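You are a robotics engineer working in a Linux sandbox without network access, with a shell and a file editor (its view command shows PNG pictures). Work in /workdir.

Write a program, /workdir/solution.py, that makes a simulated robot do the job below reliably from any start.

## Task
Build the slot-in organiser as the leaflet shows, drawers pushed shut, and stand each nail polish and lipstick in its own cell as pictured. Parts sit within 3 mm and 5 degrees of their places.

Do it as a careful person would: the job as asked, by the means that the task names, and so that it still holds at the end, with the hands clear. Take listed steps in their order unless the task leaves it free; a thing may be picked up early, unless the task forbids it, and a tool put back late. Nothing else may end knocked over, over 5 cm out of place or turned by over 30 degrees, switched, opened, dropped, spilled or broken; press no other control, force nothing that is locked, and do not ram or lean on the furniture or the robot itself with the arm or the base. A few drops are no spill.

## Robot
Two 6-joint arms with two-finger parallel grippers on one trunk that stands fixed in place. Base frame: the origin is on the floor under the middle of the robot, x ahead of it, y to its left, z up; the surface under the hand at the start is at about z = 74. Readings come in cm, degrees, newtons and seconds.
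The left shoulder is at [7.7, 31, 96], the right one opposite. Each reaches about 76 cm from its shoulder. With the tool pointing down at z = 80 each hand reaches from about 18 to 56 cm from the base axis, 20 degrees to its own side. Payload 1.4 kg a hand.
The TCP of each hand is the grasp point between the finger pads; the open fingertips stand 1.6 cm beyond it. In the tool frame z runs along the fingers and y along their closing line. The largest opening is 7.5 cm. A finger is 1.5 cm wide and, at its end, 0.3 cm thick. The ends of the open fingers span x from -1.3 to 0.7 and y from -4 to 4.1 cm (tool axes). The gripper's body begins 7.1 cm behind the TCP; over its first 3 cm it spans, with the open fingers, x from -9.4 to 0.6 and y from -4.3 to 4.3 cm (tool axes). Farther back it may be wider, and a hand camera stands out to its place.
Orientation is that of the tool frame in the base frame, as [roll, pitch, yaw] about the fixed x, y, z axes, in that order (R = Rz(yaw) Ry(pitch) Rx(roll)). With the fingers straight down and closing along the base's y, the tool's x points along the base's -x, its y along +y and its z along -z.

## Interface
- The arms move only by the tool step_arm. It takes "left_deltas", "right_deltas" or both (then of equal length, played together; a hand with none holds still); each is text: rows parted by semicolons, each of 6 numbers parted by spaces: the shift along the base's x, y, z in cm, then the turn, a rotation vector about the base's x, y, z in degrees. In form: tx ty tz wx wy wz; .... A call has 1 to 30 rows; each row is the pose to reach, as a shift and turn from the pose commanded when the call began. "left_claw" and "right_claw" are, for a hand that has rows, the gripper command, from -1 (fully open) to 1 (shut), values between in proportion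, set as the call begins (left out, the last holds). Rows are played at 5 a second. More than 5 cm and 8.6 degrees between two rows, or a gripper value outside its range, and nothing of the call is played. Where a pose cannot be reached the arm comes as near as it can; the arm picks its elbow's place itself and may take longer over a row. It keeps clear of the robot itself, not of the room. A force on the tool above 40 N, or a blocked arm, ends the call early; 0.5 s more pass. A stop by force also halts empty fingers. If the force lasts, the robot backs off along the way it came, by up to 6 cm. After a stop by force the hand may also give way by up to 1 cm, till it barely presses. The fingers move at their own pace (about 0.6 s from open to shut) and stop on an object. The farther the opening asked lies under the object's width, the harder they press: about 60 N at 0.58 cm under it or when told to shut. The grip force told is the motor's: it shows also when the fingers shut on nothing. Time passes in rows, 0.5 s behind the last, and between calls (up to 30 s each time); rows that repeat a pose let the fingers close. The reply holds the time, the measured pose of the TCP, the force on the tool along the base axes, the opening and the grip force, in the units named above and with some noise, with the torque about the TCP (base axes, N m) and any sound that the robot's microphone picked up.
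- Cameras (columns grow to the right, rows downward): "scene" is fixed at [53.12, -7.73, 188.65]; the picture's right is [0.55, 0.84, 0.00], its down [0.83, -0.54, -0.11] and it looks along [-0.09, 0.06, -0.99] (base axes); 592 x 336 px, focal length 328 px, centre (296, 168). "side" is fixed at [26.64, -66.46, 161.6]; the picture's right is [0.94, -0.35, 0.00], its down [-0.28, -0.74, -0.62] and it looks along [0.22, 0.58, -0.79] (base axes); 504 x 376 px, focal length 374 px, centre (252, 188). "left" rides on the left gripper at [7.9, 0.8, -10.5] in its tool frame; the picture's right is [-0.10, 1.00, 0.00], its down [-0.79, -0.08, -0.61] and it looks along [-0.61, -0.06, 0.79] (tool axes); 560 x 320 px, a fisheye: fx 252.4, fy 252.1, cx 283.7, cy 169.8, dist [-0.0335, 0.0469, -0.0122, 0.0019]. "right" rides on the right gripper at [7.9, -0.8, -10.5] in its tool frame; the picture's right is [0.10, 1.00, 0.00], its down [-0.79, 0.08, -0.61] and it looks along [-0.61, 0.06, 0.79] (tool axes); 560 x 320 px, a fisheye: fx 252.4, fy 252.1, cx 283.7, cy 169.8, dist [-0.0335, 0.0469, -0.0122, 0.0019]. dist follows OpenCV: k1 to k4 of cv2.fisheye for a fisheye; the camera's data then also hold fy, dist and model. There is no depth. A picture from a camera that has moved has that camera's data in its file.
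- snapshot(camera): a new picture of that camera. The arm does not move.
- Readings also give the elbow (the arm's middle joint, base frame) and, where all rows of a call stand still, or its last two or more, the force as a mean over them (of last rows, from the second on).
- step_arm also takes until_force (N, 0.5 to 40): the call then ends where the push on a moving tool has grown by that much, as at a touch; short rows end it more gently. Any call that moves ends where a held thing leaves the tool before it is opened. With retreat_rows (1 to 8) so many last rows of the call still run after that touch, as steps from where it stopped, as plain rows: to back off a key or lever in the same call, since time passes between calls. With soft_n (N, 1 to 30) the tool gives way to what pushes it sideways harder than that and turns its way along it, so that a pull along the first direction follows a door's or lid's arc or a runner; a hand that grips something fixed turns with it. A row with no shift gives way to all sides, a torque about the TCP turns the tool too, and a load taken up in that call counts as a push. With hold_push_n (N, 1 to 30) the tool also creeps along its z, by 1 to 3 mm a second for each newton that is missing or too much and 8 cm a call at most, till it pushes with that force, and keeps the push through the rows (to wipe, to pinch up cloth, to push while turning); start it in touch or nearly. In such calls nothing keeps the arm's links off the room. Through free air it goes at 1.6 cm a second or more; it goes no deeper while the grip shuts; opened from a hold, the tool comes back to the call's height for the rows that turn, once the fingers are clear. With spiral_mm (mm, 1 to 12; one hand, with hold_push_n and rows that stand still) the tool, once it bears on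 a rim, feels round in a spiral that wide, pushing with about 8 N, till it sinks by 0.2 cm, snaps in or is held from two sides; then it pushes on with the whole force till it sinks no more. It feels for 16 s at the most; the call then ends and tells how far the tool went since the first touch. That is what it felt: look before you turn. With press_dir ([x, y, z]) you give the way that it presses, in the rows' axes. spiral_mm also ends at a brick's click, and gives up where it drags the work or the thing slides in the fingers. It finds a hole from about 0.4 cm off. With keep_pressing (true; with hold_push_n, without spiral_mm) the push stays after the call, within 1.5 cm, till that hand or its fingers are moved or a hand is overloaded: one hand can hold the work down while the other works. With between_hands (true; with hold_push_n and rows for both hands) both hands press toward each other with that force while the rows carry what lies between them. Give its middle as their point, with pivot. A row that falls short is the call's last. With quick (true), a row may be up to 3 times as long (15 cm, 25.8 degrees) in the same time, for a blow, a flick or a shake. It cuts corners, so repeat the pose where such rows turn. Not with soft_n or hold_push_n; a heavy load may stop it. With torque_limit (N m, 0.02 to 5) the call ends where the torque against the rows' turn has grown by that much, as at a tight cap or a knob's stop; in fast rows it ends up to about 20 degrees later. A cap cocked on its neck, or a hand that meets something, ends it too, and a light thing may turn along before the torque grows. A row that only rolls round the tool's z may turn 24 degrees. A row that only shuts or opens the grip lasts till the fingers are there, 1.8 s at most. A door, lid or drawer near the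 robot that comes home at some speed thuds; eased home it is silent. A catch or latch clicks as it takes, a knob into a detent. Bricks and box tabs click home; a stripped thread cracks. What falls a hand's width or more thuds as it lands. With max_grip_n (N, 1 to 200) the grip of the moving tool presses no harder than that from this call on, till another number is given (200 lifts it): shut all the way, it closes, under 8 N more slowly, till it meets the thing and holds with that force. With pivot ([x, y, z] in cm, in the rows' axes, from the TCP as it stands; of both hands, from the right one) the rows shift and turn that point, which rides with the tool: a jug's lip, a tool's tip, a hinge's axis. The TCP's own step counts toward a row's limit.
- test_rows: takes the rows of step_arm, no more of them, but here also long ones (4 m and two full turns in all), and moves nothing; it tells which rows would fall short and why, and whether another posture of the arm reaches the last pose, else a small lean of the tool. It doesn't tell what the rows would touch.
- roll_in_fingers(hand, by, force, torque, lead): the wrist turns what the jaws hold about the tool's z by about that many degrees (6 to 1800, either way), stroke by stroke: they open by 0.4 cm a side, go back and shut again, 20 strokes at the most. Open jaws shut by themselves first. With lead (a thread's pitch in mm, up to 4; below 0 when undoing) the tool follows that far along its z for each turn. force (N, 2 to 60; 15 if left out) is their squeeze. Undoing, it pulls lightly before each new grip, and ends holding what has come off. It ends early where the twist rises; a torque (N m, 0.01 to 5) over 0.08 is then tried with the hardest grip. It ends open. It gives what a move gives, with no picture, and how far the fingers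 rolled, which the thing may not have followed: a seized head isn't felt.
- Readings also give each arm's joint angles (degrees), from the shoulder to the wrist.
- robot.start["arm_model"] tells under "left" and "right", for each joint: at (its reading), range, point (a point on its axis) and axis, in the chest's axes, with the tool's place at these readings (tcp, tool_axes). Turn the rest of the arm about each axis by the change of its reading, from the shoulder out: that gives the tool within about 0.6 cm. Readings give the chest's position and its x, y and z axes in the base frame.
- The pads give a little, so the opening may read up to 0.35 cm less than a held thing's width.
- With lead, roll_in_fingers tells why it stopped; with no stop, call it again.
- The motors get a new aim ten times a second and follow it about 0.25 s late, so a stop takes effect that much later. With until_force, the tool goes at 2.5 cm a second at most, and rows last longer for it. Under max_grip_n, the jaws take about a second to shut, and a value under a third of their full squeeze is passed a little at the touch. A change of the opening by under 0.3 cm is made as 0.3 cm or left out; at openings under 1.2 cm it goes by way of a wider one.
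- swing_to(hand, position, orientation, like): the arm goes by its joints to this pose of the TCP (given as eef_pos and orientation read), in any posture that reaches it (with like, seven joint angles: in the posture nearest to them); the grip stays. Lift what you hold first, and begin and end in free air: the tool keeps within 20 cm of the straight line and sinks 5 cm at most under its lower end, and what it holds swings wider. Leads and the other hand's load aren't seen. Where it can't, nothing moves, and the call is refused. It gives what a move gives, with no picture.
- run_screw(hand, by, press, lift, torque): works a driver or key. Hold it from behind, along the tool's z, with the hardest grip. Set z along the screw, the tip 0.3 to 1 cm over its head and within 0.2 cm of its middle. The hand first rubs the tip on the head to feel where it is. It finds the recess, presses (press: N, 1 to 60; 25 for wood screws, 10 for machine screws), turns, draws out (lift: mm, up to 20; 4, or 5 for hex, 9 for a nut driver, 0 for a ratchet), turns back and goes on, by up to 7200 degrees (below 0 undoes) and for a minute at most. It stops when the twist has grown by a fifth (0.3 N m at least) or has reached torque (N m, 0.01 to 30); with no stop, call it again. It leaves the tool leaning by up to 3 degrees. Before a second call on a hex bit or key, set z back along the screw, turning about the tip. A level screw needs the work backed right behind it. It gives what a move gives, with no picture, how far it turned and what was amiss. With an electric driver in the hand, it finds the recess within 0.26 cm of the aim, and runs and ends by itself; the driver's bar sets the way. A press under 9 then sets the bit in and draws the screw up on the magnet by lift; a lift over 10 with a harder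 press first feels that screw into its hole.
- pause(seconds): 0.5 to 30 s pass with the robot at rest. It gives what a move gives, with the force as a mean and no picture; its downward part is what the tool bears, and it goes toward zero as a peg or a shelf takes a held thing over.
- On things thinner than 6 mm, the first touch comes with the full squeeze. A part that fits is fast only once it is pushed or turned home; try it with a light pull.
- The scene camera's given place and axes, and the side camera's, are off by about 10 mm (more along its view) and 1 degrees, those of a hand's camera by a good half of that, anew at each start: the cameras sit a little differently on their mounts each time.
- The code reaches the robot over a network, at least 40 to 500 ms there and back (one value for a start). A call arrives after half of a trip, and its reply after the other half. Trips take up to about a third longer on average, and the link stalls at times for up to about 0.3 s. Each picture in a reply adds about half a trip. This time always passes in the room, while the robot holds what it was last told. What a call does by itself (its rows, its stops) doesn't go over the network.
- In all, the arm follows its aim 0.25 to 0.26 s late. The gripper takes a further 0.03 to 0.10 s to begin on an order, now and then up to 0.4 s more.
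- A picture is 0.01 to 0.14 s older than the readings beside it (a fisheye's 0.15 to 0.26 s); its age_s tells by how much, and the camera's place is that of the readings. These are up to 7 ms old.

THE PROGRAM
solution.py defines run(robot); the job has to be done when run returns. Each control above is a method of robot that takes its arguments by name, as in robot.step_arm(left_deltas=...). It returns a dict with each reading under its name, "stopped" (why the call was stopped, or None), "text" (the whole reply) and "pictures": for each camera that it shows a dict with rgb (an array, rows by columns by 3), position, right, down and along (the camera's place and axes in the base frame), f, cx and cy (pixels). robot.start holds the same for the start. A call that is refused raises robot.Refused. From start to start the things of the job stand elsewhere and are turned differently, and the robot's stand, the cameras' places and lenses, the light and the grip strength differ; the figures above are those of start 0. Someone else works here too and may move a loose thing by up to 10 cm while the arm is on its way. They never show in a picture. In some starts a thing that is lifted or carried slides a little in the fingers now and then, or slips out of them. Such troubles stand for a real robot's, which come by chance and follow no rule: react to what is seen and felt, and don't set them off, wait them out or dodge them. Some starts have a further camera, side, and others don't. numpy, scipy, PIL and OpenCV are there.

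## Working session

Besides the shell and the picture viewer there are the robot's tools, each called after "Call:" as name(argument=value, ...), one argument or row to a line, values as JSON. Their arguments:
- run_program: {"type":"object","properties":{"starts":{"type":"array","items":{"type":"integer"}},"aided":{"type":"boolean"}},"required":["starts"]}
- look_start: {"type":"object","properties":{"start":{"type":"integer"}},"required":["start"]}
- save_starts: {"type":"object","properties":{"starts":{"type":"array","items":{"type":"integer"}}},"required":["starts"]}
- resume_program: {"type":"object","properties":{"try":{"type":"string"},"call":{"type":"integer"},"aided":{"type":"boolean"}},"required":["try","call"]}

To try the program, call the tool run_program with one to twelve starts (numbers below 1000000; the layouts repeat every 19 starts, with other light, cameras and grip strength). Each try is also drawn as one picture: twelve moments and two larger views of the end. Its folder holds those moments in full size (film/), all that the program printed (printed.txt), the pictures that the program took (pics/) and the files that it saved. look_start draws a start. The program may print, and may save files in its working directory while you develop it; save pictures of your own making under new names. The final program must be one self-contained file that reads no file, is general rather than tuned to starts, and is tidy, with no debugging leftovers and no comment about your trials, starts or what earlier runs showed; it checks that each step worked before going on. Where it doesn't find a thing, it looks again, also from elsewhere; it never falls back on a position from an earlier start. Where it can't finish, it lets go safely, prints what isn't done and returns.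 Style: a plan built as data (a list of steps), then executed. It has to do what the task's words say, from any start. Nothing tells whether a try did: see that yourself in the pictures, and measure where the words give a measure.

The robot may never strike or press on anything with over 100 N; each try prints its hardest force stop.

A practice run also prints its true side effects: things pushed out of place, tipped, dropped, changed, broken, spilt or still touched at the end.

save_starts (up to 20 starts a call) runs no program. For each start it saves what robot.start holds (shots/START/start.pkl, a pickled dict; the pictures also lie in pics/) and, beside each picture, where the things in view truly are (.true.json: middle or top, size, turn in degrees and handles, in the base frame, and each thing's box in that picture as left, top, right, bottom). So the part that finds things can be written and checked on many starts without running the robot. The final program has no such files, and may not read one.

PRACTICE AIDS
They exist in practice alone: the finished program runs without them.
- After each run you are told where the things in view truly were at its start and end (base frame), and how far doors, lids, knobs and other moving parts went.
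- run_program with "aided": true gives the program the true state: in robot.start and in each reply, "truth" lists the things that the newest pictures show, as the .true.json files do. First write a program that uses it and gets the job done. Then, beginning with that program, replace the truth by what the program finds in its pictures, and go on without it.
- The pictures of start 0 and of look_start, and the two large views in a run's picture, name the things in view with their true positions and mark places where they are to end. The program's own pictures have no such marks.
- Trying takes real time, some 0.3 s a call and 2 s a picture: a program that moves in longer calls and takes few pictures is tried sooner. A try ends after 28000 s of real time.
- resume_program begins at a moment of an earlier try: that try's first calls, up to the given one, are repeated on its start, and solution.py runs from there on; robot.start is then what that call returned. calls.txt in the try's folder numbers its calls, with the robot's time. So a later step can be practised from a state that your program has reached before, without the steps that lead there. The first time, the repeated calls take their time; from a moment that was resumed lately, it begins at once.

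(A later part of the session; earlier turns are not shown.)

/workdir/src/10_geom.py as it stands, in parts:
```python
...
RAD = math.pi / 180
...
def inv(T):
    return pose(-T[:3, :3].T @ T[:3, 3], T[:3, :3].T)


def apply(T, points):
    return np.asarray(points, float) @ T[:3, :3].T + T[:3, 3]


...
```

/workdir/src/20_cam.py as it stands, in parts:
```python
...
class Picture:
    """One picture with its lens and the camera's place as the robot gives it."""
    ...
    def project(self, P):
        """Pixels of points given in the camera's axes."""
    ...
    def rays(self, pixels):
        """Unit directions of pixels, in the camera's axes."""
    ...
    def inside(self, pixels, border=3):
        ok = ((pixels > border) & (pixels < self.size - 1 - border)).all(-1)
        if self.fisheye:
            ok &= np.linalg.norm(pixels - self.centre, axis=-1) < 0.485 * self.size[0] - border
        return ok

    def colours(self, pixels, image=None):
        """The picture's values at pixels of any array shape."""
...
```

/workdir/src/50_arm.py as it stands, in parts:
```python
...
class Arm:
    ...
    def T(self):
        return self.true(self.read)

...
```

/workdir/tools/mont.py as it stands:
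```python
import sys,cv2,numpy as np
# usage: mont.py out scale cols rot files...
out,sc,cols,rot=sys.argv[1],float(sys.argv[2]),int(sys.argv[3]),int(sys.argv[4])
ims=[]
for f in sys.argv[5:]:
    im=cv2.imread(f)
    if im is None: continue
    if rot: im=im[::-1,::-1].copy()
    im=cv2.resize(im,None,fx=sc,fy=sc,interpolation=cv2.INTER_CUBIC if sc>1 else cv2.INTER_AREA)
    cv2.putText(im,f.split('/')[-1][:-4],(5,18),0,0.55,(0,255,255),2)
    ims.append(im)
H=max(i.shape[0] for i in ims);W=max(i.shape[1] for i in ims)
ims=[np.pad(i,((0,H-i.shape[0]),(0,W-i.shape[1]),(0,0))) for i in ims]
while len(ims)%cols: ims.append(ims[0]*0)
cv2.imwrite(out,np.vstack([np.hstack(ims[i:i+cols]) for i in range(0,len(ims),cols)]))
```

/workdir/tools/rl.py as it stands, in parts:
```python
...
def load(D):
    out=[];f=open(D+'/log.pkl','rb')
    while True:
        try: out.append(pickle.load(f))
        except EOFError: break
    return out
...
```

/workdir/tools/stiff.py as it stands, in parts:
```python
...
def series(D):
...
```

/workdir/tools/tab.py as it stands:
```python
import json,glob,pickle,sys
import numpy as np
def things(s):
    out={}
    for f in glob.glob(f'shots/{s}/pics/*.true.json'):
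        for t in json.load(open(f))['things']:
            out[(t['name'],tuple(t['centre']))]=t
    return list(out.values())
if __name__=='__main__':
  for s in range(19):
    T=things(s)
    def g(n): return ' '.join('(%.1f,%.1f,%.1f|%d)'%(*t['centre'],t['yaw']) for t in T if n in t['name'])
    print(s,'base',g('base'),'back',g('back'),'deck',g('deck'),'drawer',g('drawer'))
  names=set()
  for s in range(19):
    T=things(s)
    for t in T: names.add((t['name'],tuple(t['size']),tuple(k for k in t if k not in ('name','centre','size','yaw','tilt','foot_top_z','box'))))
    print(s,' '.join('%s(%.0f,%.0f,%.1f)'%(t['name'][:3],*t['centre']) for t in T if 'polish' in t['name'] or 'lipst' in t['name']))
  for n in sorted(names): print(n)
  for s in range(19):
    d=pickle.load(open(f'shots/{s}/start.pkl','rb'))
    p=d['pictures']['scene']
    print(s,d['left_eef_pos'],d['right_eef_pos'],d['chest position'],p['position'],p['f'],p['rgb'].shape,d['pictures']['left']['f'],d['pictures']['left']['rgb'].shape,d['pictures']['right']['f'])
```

```bash
cd /workdir && cut -c1-130 runs/010_start0/printed.txt | head -54; cat > /tmp/a.py <<'E'
import sys; sys.path.insert(0,'/workdir/tools')
from stiff import *
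S=series('runs/010_start0')
dq=np.array([s[3] for s in S]); tau=np.array([s[4] for s in S])
for j in range(6):
    C=np.cov(dq[:,j]*RAD,tau[:,j]); print(j,'k %.1f .. %.1f'%(-C[0,1]/C[0,0],-C[1,1]/C[0,1]),'range',dq[:,j].min().round(1),dq[:,j].max().round(1))
E
python3 /tmp/a.py
```

```text
  c1 t2 r n3 at [ 29.9  -14.82  99.26] lag [0.01 0.   0.  ] [0. 0. 0.] F [-0.  0. -0.] w 0.00/44 
slack 10.325075900585112 5.8158230354675595 11.309808909264827
  c2 t4 r n11 at [ 36.12 -12.97  89.68] lag [0.12 0.03 0.13] [-0.   0.2 -0.3] F [1. 0. 0.] w 0.00/44 
  c3 t7 r n10 at [ 35.86 -12.93  77.65] lag [-0.14  0.07  0.1 ] [ 0.2 -0.3  0.2] F [-0.  0. -1.] w 0.00/44 
  c4 t9 r n9 at [ 36.04 -12.94  76.83] lag [0.04 0.06 0.28] [ 0.2 -0.2  0. ] F [ 0. -0.  1.] w 0.00/45 
  c5 t11 r n5 at [ 36.09 -12.92  76.26] lag [0.09 0.08 0.21] [ 0.2 -0.2  0. ] F [ 1. -0. -0.] w 0.00/44 
  c6 t12 r n5 at [ 36.12 -12.86  75.82] lag [0.12 0.14 0.27] [ 0.3 -0.3  0.1] F [0. 0. 0.] w 0.00/44 
  c7 t14 r n5 at [ 36.08 -12.88  75.57] lag [0.08 0.12 0.52] [ 0.3 -0.3  0. ] F [ 0. -1.  3.] w 0.00/44 
  c8 t16 r n5 at [ 36.11 -12.9   75.53] lag [0.11 0.1  0.98] [ 0.3 -0.3  0. ] F [-1. -1.  5.] w 0.00/44 
  c9 t17 r n5 at [ 36.14 -12.9   75.47] lag [0.14 0.1  1.42] [ 0.3 -0.3  0. ] F [-2. -1.  8.] w 0.00/44 
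  c10 t19 r n5 at [ 36.14 -12.9   75.44] lag [0.14 0.1  1.89] [ 0.2 -0.1  0. ] F [-2. -1. 10.] w 0.00/45 
  c11 t21 r n9 at [ 36.15 -12.88  75.39] lag [0.15 0.12 2.84] [0.1 0.1 0. ] F [-2. -1. 15.] w 0.00/44 
  c12 t23 r n6 at [ 36.24 -12.93  75.39] lag [-0.56  0.07  2.84] [-0.5  1.4 -0.1] F [-3. -0. 15.] w 0.00/44 
  c13 t26 r n11 at [ 36.03 -12.71  75.4 ] lag [0.83 0.29 2.85] [ 0.5 -0.9  0.2] F [ 1. -1. 16.] w 0.00/44 
  c14 t28 r n9 at [ 36.06 -12.63  75.39] lag [ 0.06 -0.43  2.84] [-1.   0.6  0.1] F [-2. -2. 14.] w 0.00/44 
  c15 t31 r n11 at [ 36.17 -13.02  75.38] lag [0.17 0.78 2.83] [ 0.9  0.1 -0.1] F [-0.  1. 16.] w 0.00/44 
  c16 t33 r n9 at [ 36.14 -12.92  75.4 ] lag [ 0.14 -0.02  2.85] [-0.7  0.3 -0.1] F [-0.  0. 16.] w 0.00/44 
  c17 t36 r n9 at [ 36.13 -12.75  75.39] lag [0.13 0.35 2.84] [ 1.   0.4 -0.1] F [-1. -0. 16.] w 0.00/44 
  c18 t37 r n6 at [ 36.22 -12.89  75.41] lag [0.32 0.11 2.86] [-0.2 -0.4  0.1] F [-0.  0. 14.] w 0.00/44 
  c19 t40 r n9 at [ 36.06 -12.82  75.43] lag [-0.04  0.18  2.88] [0.2 1.  0.1] F [-2.  0. 18.] w 0.00/44 
  c20 t41 r n5 at [ 36.14 -12.87  75.4 ] lag [0.14 0.13 2.85] [-0.6  0.   0. ] F [-2. -1. 16.] w 0.00/44 
  c21 t44 r n9 at [ 36.15 -12.85  75.47] lag [0.15 0.15 1.92] [-0.6  0.   0. ] F [-0.  0. 10.] w 0.00/44 
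  c22 t46 r n9 at [ 36.15 -12.89  75.54] lag [0.15 0.11 0.99] [-0.4 -0.   0. ] F [1. 0. 6.] w 0.00/44 
  c23 t48 r n9 at [ 36.13 -12.89  75.63] lag [0.13 0.11 0.08] [-0.4 -0.1  0. ] F [0. 1. 2.] w 0.00/44 
  c24 t51 r n9 at [ 35.92 -13.06  76.28] lag [-0.08 -0.06 -0.27] [-0.5  0.1 -0.1] F [-0.  1. -1.] w 0.00/44 
  c25 t53 r n9 at [ 35.87 -13.14  77.18] lag [-0.13 -0.14 -0.37] [-0.5  0.3 -0.1] F [0. 0. 1.] w 0.00/44 
  c26 t55 r n9 at [ 36.04 -13.04  89.44] lag [ 0.04 -0.04 -0.11] [-0.2  0.3  0.1] F [ 2.  1. -0.] w 0.00/44 
  c27 t59 r n14 at [ 30.04 -34.96  97.79] lag [ 0.04  0.04 -0.21] [ 0.1  0.4 -0. ] F [-2. -0.  0.] w 0.00/44 
  c28 t60 l n3 at [27.07 45.6  95.96] lag [0.   0.02 0.01] [-0.  -0.1 -0.1] F [ 0. -0.  0.] w 0.00/46 
slack 12.340690252693525 7.861600559695491 12.730211358173849
  c29 t65 l n21 at [40.05  5.65 89.88] lag [0.05 0.12 0.42] [-0.  -0.1  0.3] F [-0.  1.  1.] w 0.00/46 
  c30 t68 l n10 at [40.16  5.5  77.69] lag [ 0.16 -0.03  0.23] [-0.3 -0.5  0.2] F [ 0. -0.  0.] w 0.00/46 
  c31 t70 l n9 at [40.07  5.55 76.68] lag [0.07 0.02 0.22] [-0.1 -0.2  0.2] F [ 1. -0. -1.] w 0.00/46 
  c32 t72 l n5 at [40.06  5.57 76.34] lag [0.06 0.04 0.38] [-0.1 -0.1  0.1] F [0. 0. 0.] w 0.00/46 
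  c33 t73 l n5 at [40.12  5.49 75.94] lag [ 0.12 -0.04  0.48] [-0.2 -0.3  0.2] F [0. 1. 2.] w 0.00/46 
  c34 t75 l n5 at [40.15  5.52 75.89] lag [ 0.15 -0.01  0.93] [-0.2 -0.2  0.2] F [-1.  2.  5.] w 0.00/46 
  c35 t76 l n5 at [40.14  5.51 75.86] lag [ 0.14 -0.02  1.4 ] [-0.1 -0.2  0.2] F [-3.  2.  7.] w 0.00/45 
  c36 t78 l n5 at [40.15  5.53 75.82] lag [ 0.15 -0.    1.86] [-0.1 -0.2  0.3] F [-4.  2. 10.] w 0.00/46 
  c37 t79 l n5 at [40.13  5.48 75.79] lag [ 0.13 -0.05  2.33] [-0.1 -0.2  0.4] F [-3.  2. 12.] w 0.00/46 
  c38 t82 l n9 at [40.12  5.48 75.71] lag [ 0.12 -0.05  3.25] [-0.   0.1  0.7] F [-5.  4. 18.] w 0.00/45 
  c39 t84 l n6 at [40.31  5.62 75.69] lag [-0.49  0.09  3.23] [0.4 1.5 1.1] F [-5.  3. 17.] w 0.00/46 
  c40 t86 l n11 at [40.03  5.44 75.74] lag [ 0.83 -0.09  3.28] [-0.6 -0.7  1. ] F [-2.  3. 18.] w 0.00/46 
  c41 t89 l n9 at [40.23  5.69 75.74] lag [ 0.23 -0.64  3.28] [-1.1 -0.2  1.1] F [-4.  2. 15.] w 0.00/46 
  c42 t91 l n11 at [40.13  5.34 75.72] lag [0.13 0.61 3.26] [0.9 0.6 1.5] F [-5.  5. 17.] w 0.00/46 
  c43 t94 l n9 at [40.16  5.39 75.7 ] lag [ 0.16 -0.25  3.2 ] [-0.9  0.3  1.2] F [-4.  3. 17.] w 0.00/46 
  c44 t96 l n9 at [40.14  5.54 75.76] lag [0.14 0.12 3.34] [0.2 0.9 1.4] F [-3.  3. 18.] w 0.00/46 
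  c45 t98 l n6 at [40.22  5.49 75.71] lag [ 0.33 -0.04  3.25] [-1.1  0.1  1.4] F [-3.  4. 16.] w 0.00/46 
  c46 t100 l n9 at [40.04  5.45 75.73] lag [-0.07 -0.08  3.27] [-0.2  1.1  1.2] F [-4.  5. 20.] w 0.00/46 
  c47 t102 l n5 at [40.17  5.53 75.74] lag [ 0.17 -0.    3.28] [0.3 0.  1.2] F [-5.  2. 17.] w 0.00/46 
  c48 t104 l n9 at [40.19  5.55 75.79] lag [0.19 0.02 2.33] [0.2 0.1 1.2] F [-3.  2. 12.] w 0.00/46 
  c49 t107 l n9 at [40.18  5.53 75.86] lag [ 0.18 -0.    1.4 ] [0.2 0.  1.1] F [-0.  0.  8.] w 0.00/46 
  c50 t109 l n9 at [40.18  5.52 75.93] lag [ 0.18 -0.01  0.47] [0.1 0.  0.8] F [1. 1. 3.] w 0.00/46 
  c51 t111 l n9 at [40.14  5.58 76.2 ] lag [ 0.14  0.05 -0.26] [0.2 0.  0.6] F [ 2. -0. -1.] w 0.00/46 
  c52 t114 l n9 at [39.91  5.72 77.07] lag [-0.09  0.19 -0.39] [0.5 0.4 0.5] F [-0. -0. -0.] w 0.00/46 
0 k 46.3 .. 112.9 range -0.6 0.6
1 k 74.0 .. 77.8 range -0.6 4.4
2 k 72.0 .. 82.4 range -0.6 2.2
3 k 10.4 .. 13.2 range -6.5 0.5
4 k 2.7 .. 108.7 range -0.8 1.1
5 k 7.7 .. 12.5 range -1.5 0.6
```

```bash
cd /workdir && python3 tools/mont.py v/a.png 1.6 2 1 runs/004_start0/{rack0,rack2,rack4,rack6,deck0,draw0}.png
```

```text
(no output)
```

View /workdir/v/a.png

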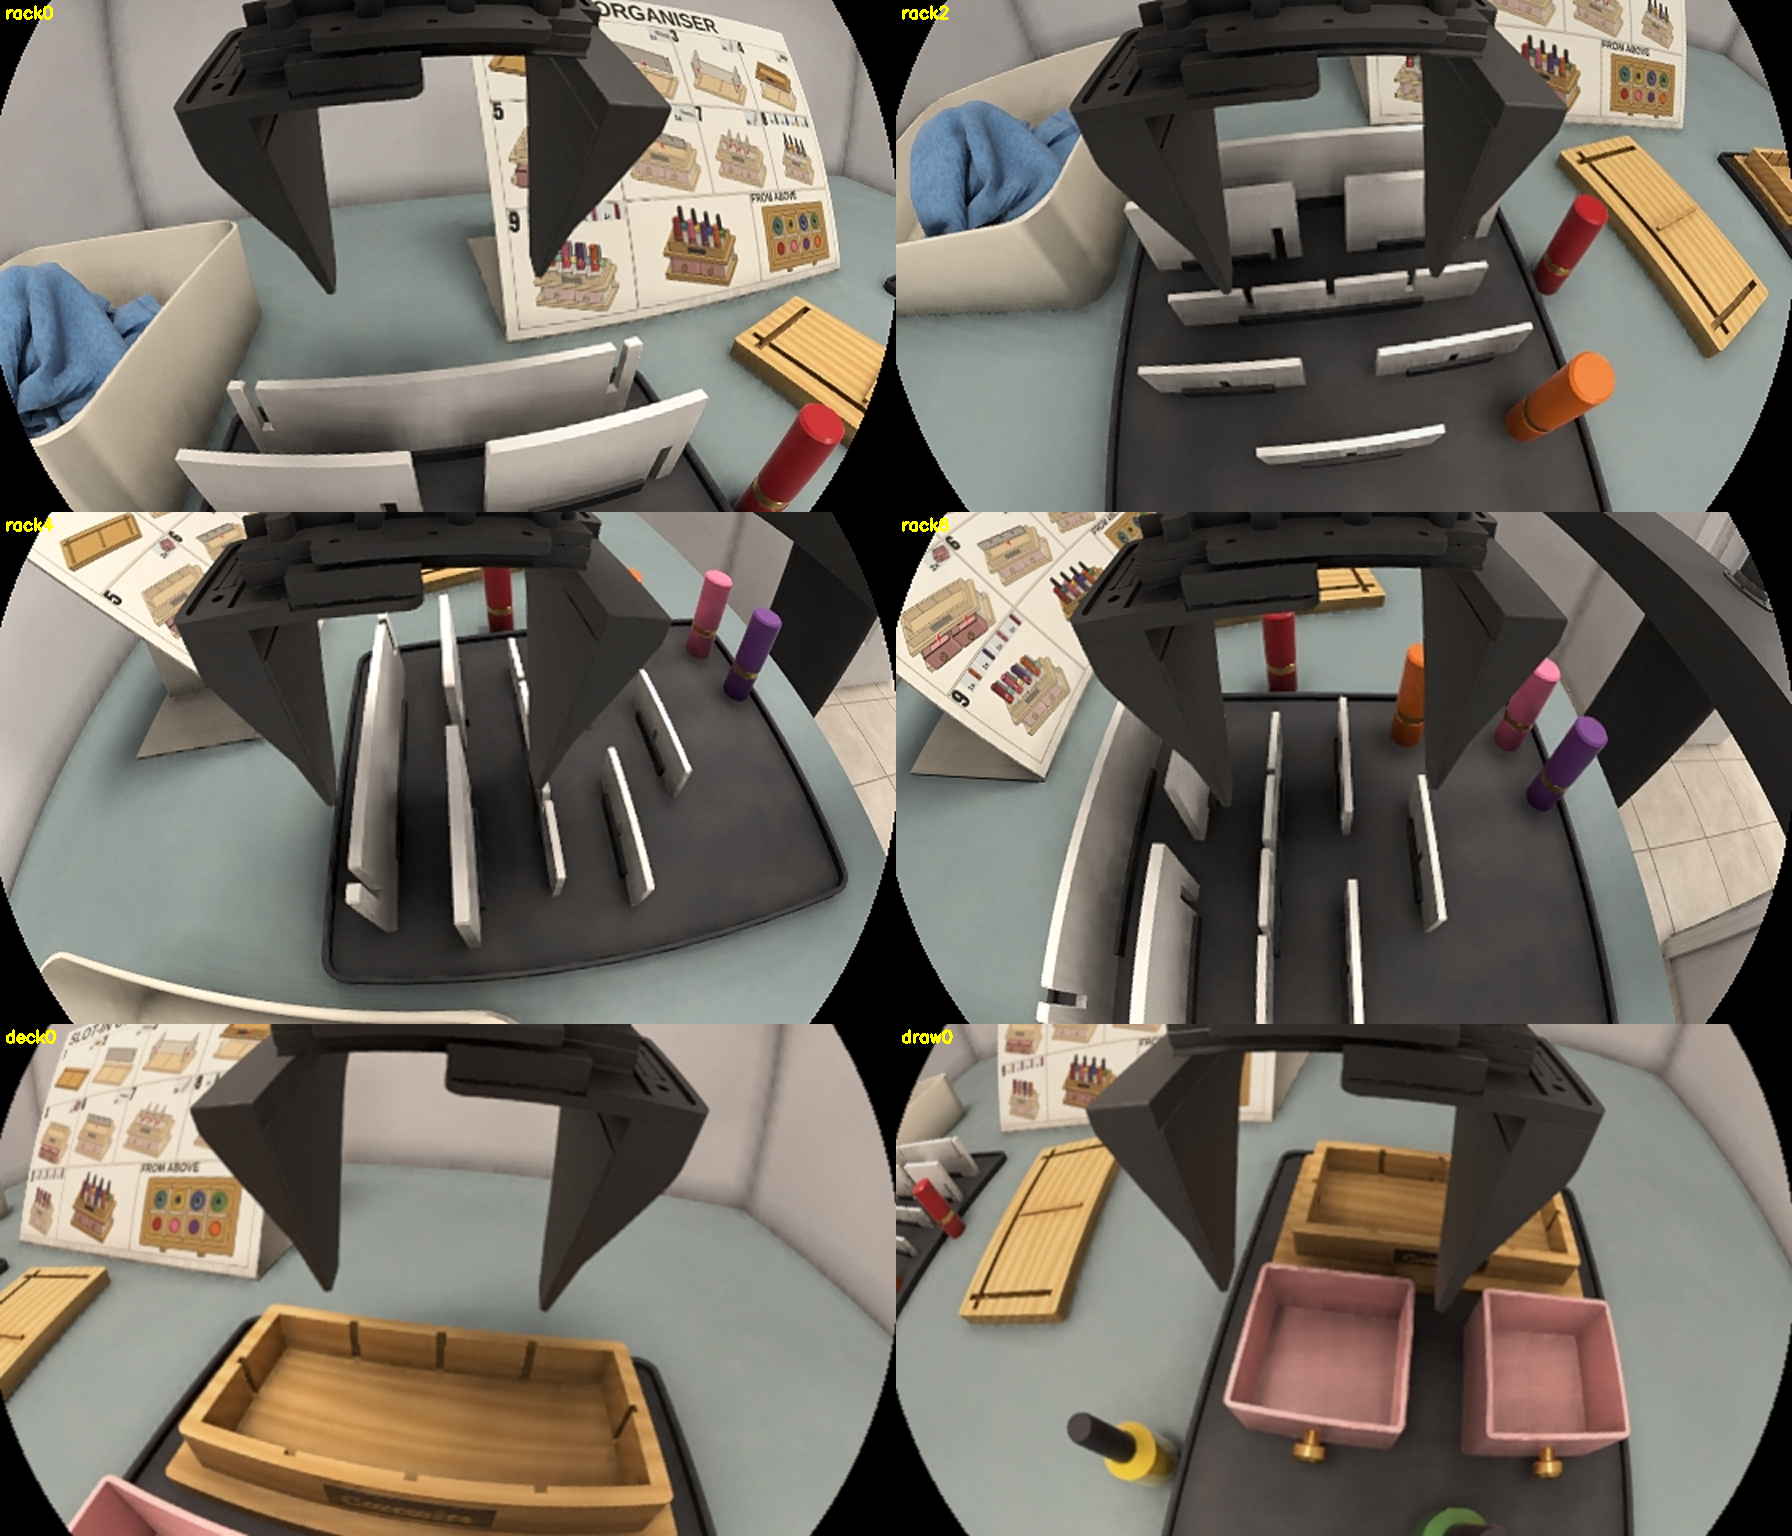

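```bash
cd /workdir && cat > /tmp/a.py <<'E'
import sys; sys.path.insert(0,'/workdir/tools')
from core import *
from tab import things
np.set_printoptions(precision=2,suppress=True,linewidth=200)
def tint(p):
    P=np.stack(np.meshgrid(np.arange(38,80,1.),np.arange(-70,70,1.),[74.]),-1).reshape(-1,3)
    C=apply(inv(p.T),P); px=p.project(C); c=p.colours(px[p.inside(px)&(C[:,2]>1)])
    c=c[c.max(1)>60]; m=np.median(c,0)
    for _ in range(6):
        d=np.log(c+1)-np.log(m+1); l=d.mean(1); wgt=np.exp(-((d-l[:,None])**2).sum(1)/.06**2-(l/.35)**2); m=wgt@c/wgt.sum()
    return m
for s in range(19):
    d=pickle.load(open(f'shots/{s}/start.pkl','rb'))
    ps={c:Picture(d['pictures'][c]) for c in ('scene','left','right')}
    ms={c:tint(p) for c,p in ps.items()}
    p=ps['scene']; im=p.rgb/ms['scene']*np.array([138,150,147.])
    hsv=cv2.cvtColor(np.clip(im/255,0,None).astype(np.float32),cv2.COLOR_RGB2HSV)
    m=(hsv[...,1]>.38)&(hsv[...,2]>.25); lab,n=ndimage.label(m); out=[]
    for i in range(1,n+1):
        k=lab==i
        if 5<k.sum()<300:
            ray=p.T[:3,:3]@p.rays(np.argwhere(k).mean(0)[::-1]); P=p.T[:3,3]+ray*(78-p.T[2,3])/ray[2]
            if 28<P[0]<66:
                c=im[k]; c=c[hsv[...,1][k]>=np.median(hsv[...,1][k])].mean(0); r,g,b=c
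                out.append((round(np.degrees(np.arctan2(3**.5*(g-b),2*r-g-b))%360),round(1-c.min()/c.max(),2),int(c.max()),int(P[1])))
    print(s,*[m.round(0) for m in ms.values()],*['%d/%.2f/%d@%d'%o for o in sorted(out)])
E
python3 /tmp/a.py
```

```text
0 [172. 181. 176.] [159. 169. 163.] [155. 159. 150.] 1/0.50/184@12 3/0.40/135@-44 21/0.58/141@17 39/0.40/193@-7 39/0.48/143@-9 40/0.39/198@-10 41/0.42/149@0 42/0.44/145@-1 46/0.54/141@-20 105/0.45/99@-35 176/0.48/109@-35 211/0.42/124@62 223/0.56/120@-41 289/0.47/80@22 346/0.51/119@17
1 [159. 162. 152.] [151. 158. 151.] [208. 185. 165.] 4/0.39/140@-53 4/0.39/149@-40 5/0.39/142@-42 5/0.41/139@-40 5/0.42/137@-45 6/0.42/70@-46 6/0.44/128@-38 6/0.47/67@-47 7/0.55/81@-47 8/0.47/96@-37 9/0.49/84@-50 9/0.49/96@-37 22/0.71/152@13 28/0.59/112@-51 31/0.68/104@-41 40/0.44/203@-12 41/0.40/207@-6 41/0.41/205@-3 41/0.42/202@-13 42/0.40/203@0 42/0.40/204@-2 42/0.41/203@-10 42/0.41/204@-8 42/0.43/202@-10 42/0.44/202@-7 43/0.41/202@-6 52/0.64/188@-24 106/0.48/123@-41 177/0.51/110@-47 228/0.44/94@-52 286/0.47/114@7 345/0.53/133@28 359/0.76/111@28
2 [181. 198. 196.] [122. 134. 135.] [157. 174. 176.] 3/0.40/139@-38 23/0.73/148@36 26/0.54/86@-35 31/0.55/88@-23 42/0.55/126@-2 47/0.42/185@0 50/0.40/183@-2 50/0.42/186@3 51/0.40/181@-4 52/0.39/184@2 52/0.40/182@1 56/0.60/152@-20 110/0.44/134@-28 177/0.51/117@-32 223/0.55/138@-41 285/0.45/107@37 345/0.49/140@43 359/0.72/122@43
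3 [138. 145. 137.] [182. 185. 173.] [158. 165. 156.] 21/0.74/167@36 44/0.51/148@-33 224/0.51/132@-46 285/0.41/145@13 346/0.51/136@14 359/0.69/142@29
4 [167. 186. 181.] [156. 158. 147.] [167. 177. 169.] 21/0.70/154@36 31/0.55/113@-44 43/0.39/204@-3 44/0.40/201@-1 51/0.62/141@-29 107/0.45/134@-35 177/0.49/110@-52 222/0.54/127@-31 286/0.46/120@20 348/0.49/144@13 359/0.72/121@28
5 [151. 164. 165.] [130. 142. 144.] [152. 164. 164.] 21/0.68/177@16 29/0.54/106@-48 34/0.55/93@-32 37/0.47/192@-17 47/0.65/130@-29 106/0.45/114@-35 177/0.44/98@-29 210/0.39/153@56 211/0.42/135@61 224/0.55/119@-48 345/0.52/134@37 359/0.69/136@32
6 [174. 183. 174.] [164. 165. 155.] [132. 138. 132.] 4/0.39/136@-47 24/0.61/172@13 32/0.54/113@-42 38/0.42/89@-9 43/0.44/122@0 51/0.39/194@-8 51/0.69/147@-31 108/0.45/106@-34 177/0.53/105@-35 223/0.55/135@-42 286/0.49/96@38 347/0.45/151@12 359/0.73/129@19
7 [122. 131. 131.] [146. 161. 159.] [142. 139. 135.] 2/0.39/148@-39 2/0.39/154@-44 2/0.40/139@-50 2/0.41/136@-43 3/0.40/140@-55 4/0.41/101@-48 21/0.75/169@9 26/0.53/117@-40 29/0.53/112@-52 48/0.67/176@-27 108/0.46/111@-43 178/0.52/119@-51 224/0.55/142@-43 284/0.49/102@33 344/0.52/138@22 359/0.77/124@27
8 [141. 152. 154.] [138. 154. 150.] [161. 171. 172.] 2/0.40/137@-49 3/0.40/137@-49 3/0.40/139@-38 19/0.68/161@11 25/0.54/108@-46 36/0.52/152@-21 47/0.65/136@-29 178/0.51/88@-53 224/0.60/86@-47 285/0.54/92@28 359/0.74/131@23
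9 [155. 159. 154.] [173. 172. 163.] [187. 178. 164.] 4/0.40/145@-43 5/0.40/134@-43 21/0.75/152@43 30/0.54/93@-40 35/0.47/81@-6 35/0.51/81@-4 37/0.46/105@-9 37/0.55/99@-39 40/0.42/211@7 41/0.42/208@-12 41/0.42/211@6 42/0.41/209@2 49/0.71/138@-28 105/0.46/124@-30 176/0.51/114@-31 224/0.56/118@-39 341/0.39/223@38 346/0.53/131@36 359/0.69/136@32
10 [137. 155. 157.] [164. 174. 173.] [163. 177. 179.] 3/0.39/129@-41 3/0.39/137@-30 4/0.41/81@-34 21/0.77/164@44 30/0.58/96@-38 32/0.56/94@-26 38/0.40/222@-5 38/0.40/223@0 47/0.66/169@-23 107/0.46/107@-29 177/0.51/116@-35 224/0.57/120@-41 284/0.47/100@41 346/0.49/145@23 359/0.69/136@29
11 [143. 167. 171.] [188. 184. 174.] [181. 192. 185.] 21/0.73/162@13 32/0.52/138@-52 47/0.59/154@-37 106/0.45/117@-43 177/0.50/126@-62 209/0.40/139@42 224/0.54/110@-43 286/0.41/149@0 344/0.50/138@4 358/0.76/127@23
12 [167. 178. 173.] [154. 145. 132.] [144. 148. 142.] 23/0.66/162@18 28/0.56/85@-39 32/0.53/94@-39 43/0.40/202@1 43/0.42/198@-6 44/0.41/198@8 45/0.41/197@-6 53/0.58/157@-24 106/0.42/119@-30 177/0.50/123@-31 209/0.39/140@58 224/0.54/126@-41 286/0.50/91@34 343/0.43/150@14 359/0.75/114@37
13 [143. 150. 145.] [171. 173. 166.] [160. 156. 144.] 3/0.41/146@-58 3/0.42/135@-58 3/0.43/132@-46 5/0.41/110@-51 21/0.67/203@29 23/0.53/97@-54 24/0.50/110@-42 47/0.66/127@-37 104/0.50/82@-44 177/0.48/111@-50 223/0.51/129@-39 344/0.43/206@0 359/0.63/148@18
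14 [166. 175. 169.] [162. 173. 165.] [165. 167. 157.] 22/0.65/157@18 24/0.66/84@-55 31/0.59/100@-37 41/0.41/200@-2 41/0.51/71@-16 42/0.42/204@-11 47/0.45/85@-10 47/0.58/146@-21 108/0.42/137@-41 177/0.50/110@-45 223/0.55/132@-52 285/0.47/102@31 344/0.43/142@8 359/0.63/163@8
15 [156. 148. 136.] [147. 152. 145.] [194. 183. 159.] 6/0.43/130@-53 6/0.45/132@-59 9/0.56/81@-52 11/0.57/76@-52 22/0.72/148@10 24/0.67/88@-55 34/0.66/78@-53 47/0.67/136@-39 108/0.44/133@-47 176/0.50/125@-48 226/0.50/126@-64 287/0.46/120@25 347/0.52/124@2 359/0.73/122@18
16 [189. 196. 191.] [151. 163. 162.] [161. 168. 165.] 3/0.43/91@-38 4/0.46/91@-50 6/0.43/72@-43 9/0.46/71@-43 21/0.63/126@16 28/0.55/86@-46 37/0.42/173@-14 37/0.43/170@-13 37/0.57/103@-14 41/0.46/105@-4 41/0.48/116@-16 42/0.41/129@-5 43/0.40/136@-14 43/0.43/132@-3 43/0.44/115@-2 44/0.41/114@-5 44/0.43/114@0 45/0.43/118@-15 47/0.43/121@-6 48/0.58/144@-21 104/0.44/133@-37 177/0.51/112@-43 210/0.39/148@57 210/0.44/117@58 211/0.44/107@49 223/0.55/123@-55 346/0.53/114@18 359/0.71/137@36
17 [151. 163. 157.] [153. 156. 150.] [164. 172. 169.] 4/0.39/147@-36 4/0.40/132@-30 22/0.67/176@35 29/0.59/95@-39 32/0.58/99@-27 43/0.41/205@-4 51/0.58/186@-7 108/0.48/109@-30 177/0.49/105@-45 210/0.40/133@61 210/0.43/127@66 224/0.57/119@-42 286/0.49/91@28 344/0.49/145@19 359/0.74/120@42
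18 [155. 161. 152.] [158. 169. 163.] [139. 129. 119.] 4/0.41/126@-36 21/0.70/159@22 30/0.56/115@-45 34/0.52/114@-33 50/0.62/177@-21 107/0.46/109@-35 177/0.52/112@-41 224/0.58/123@-47 285/0.46/126@45 345/0.51/146@33 359/0.63/172@25
```

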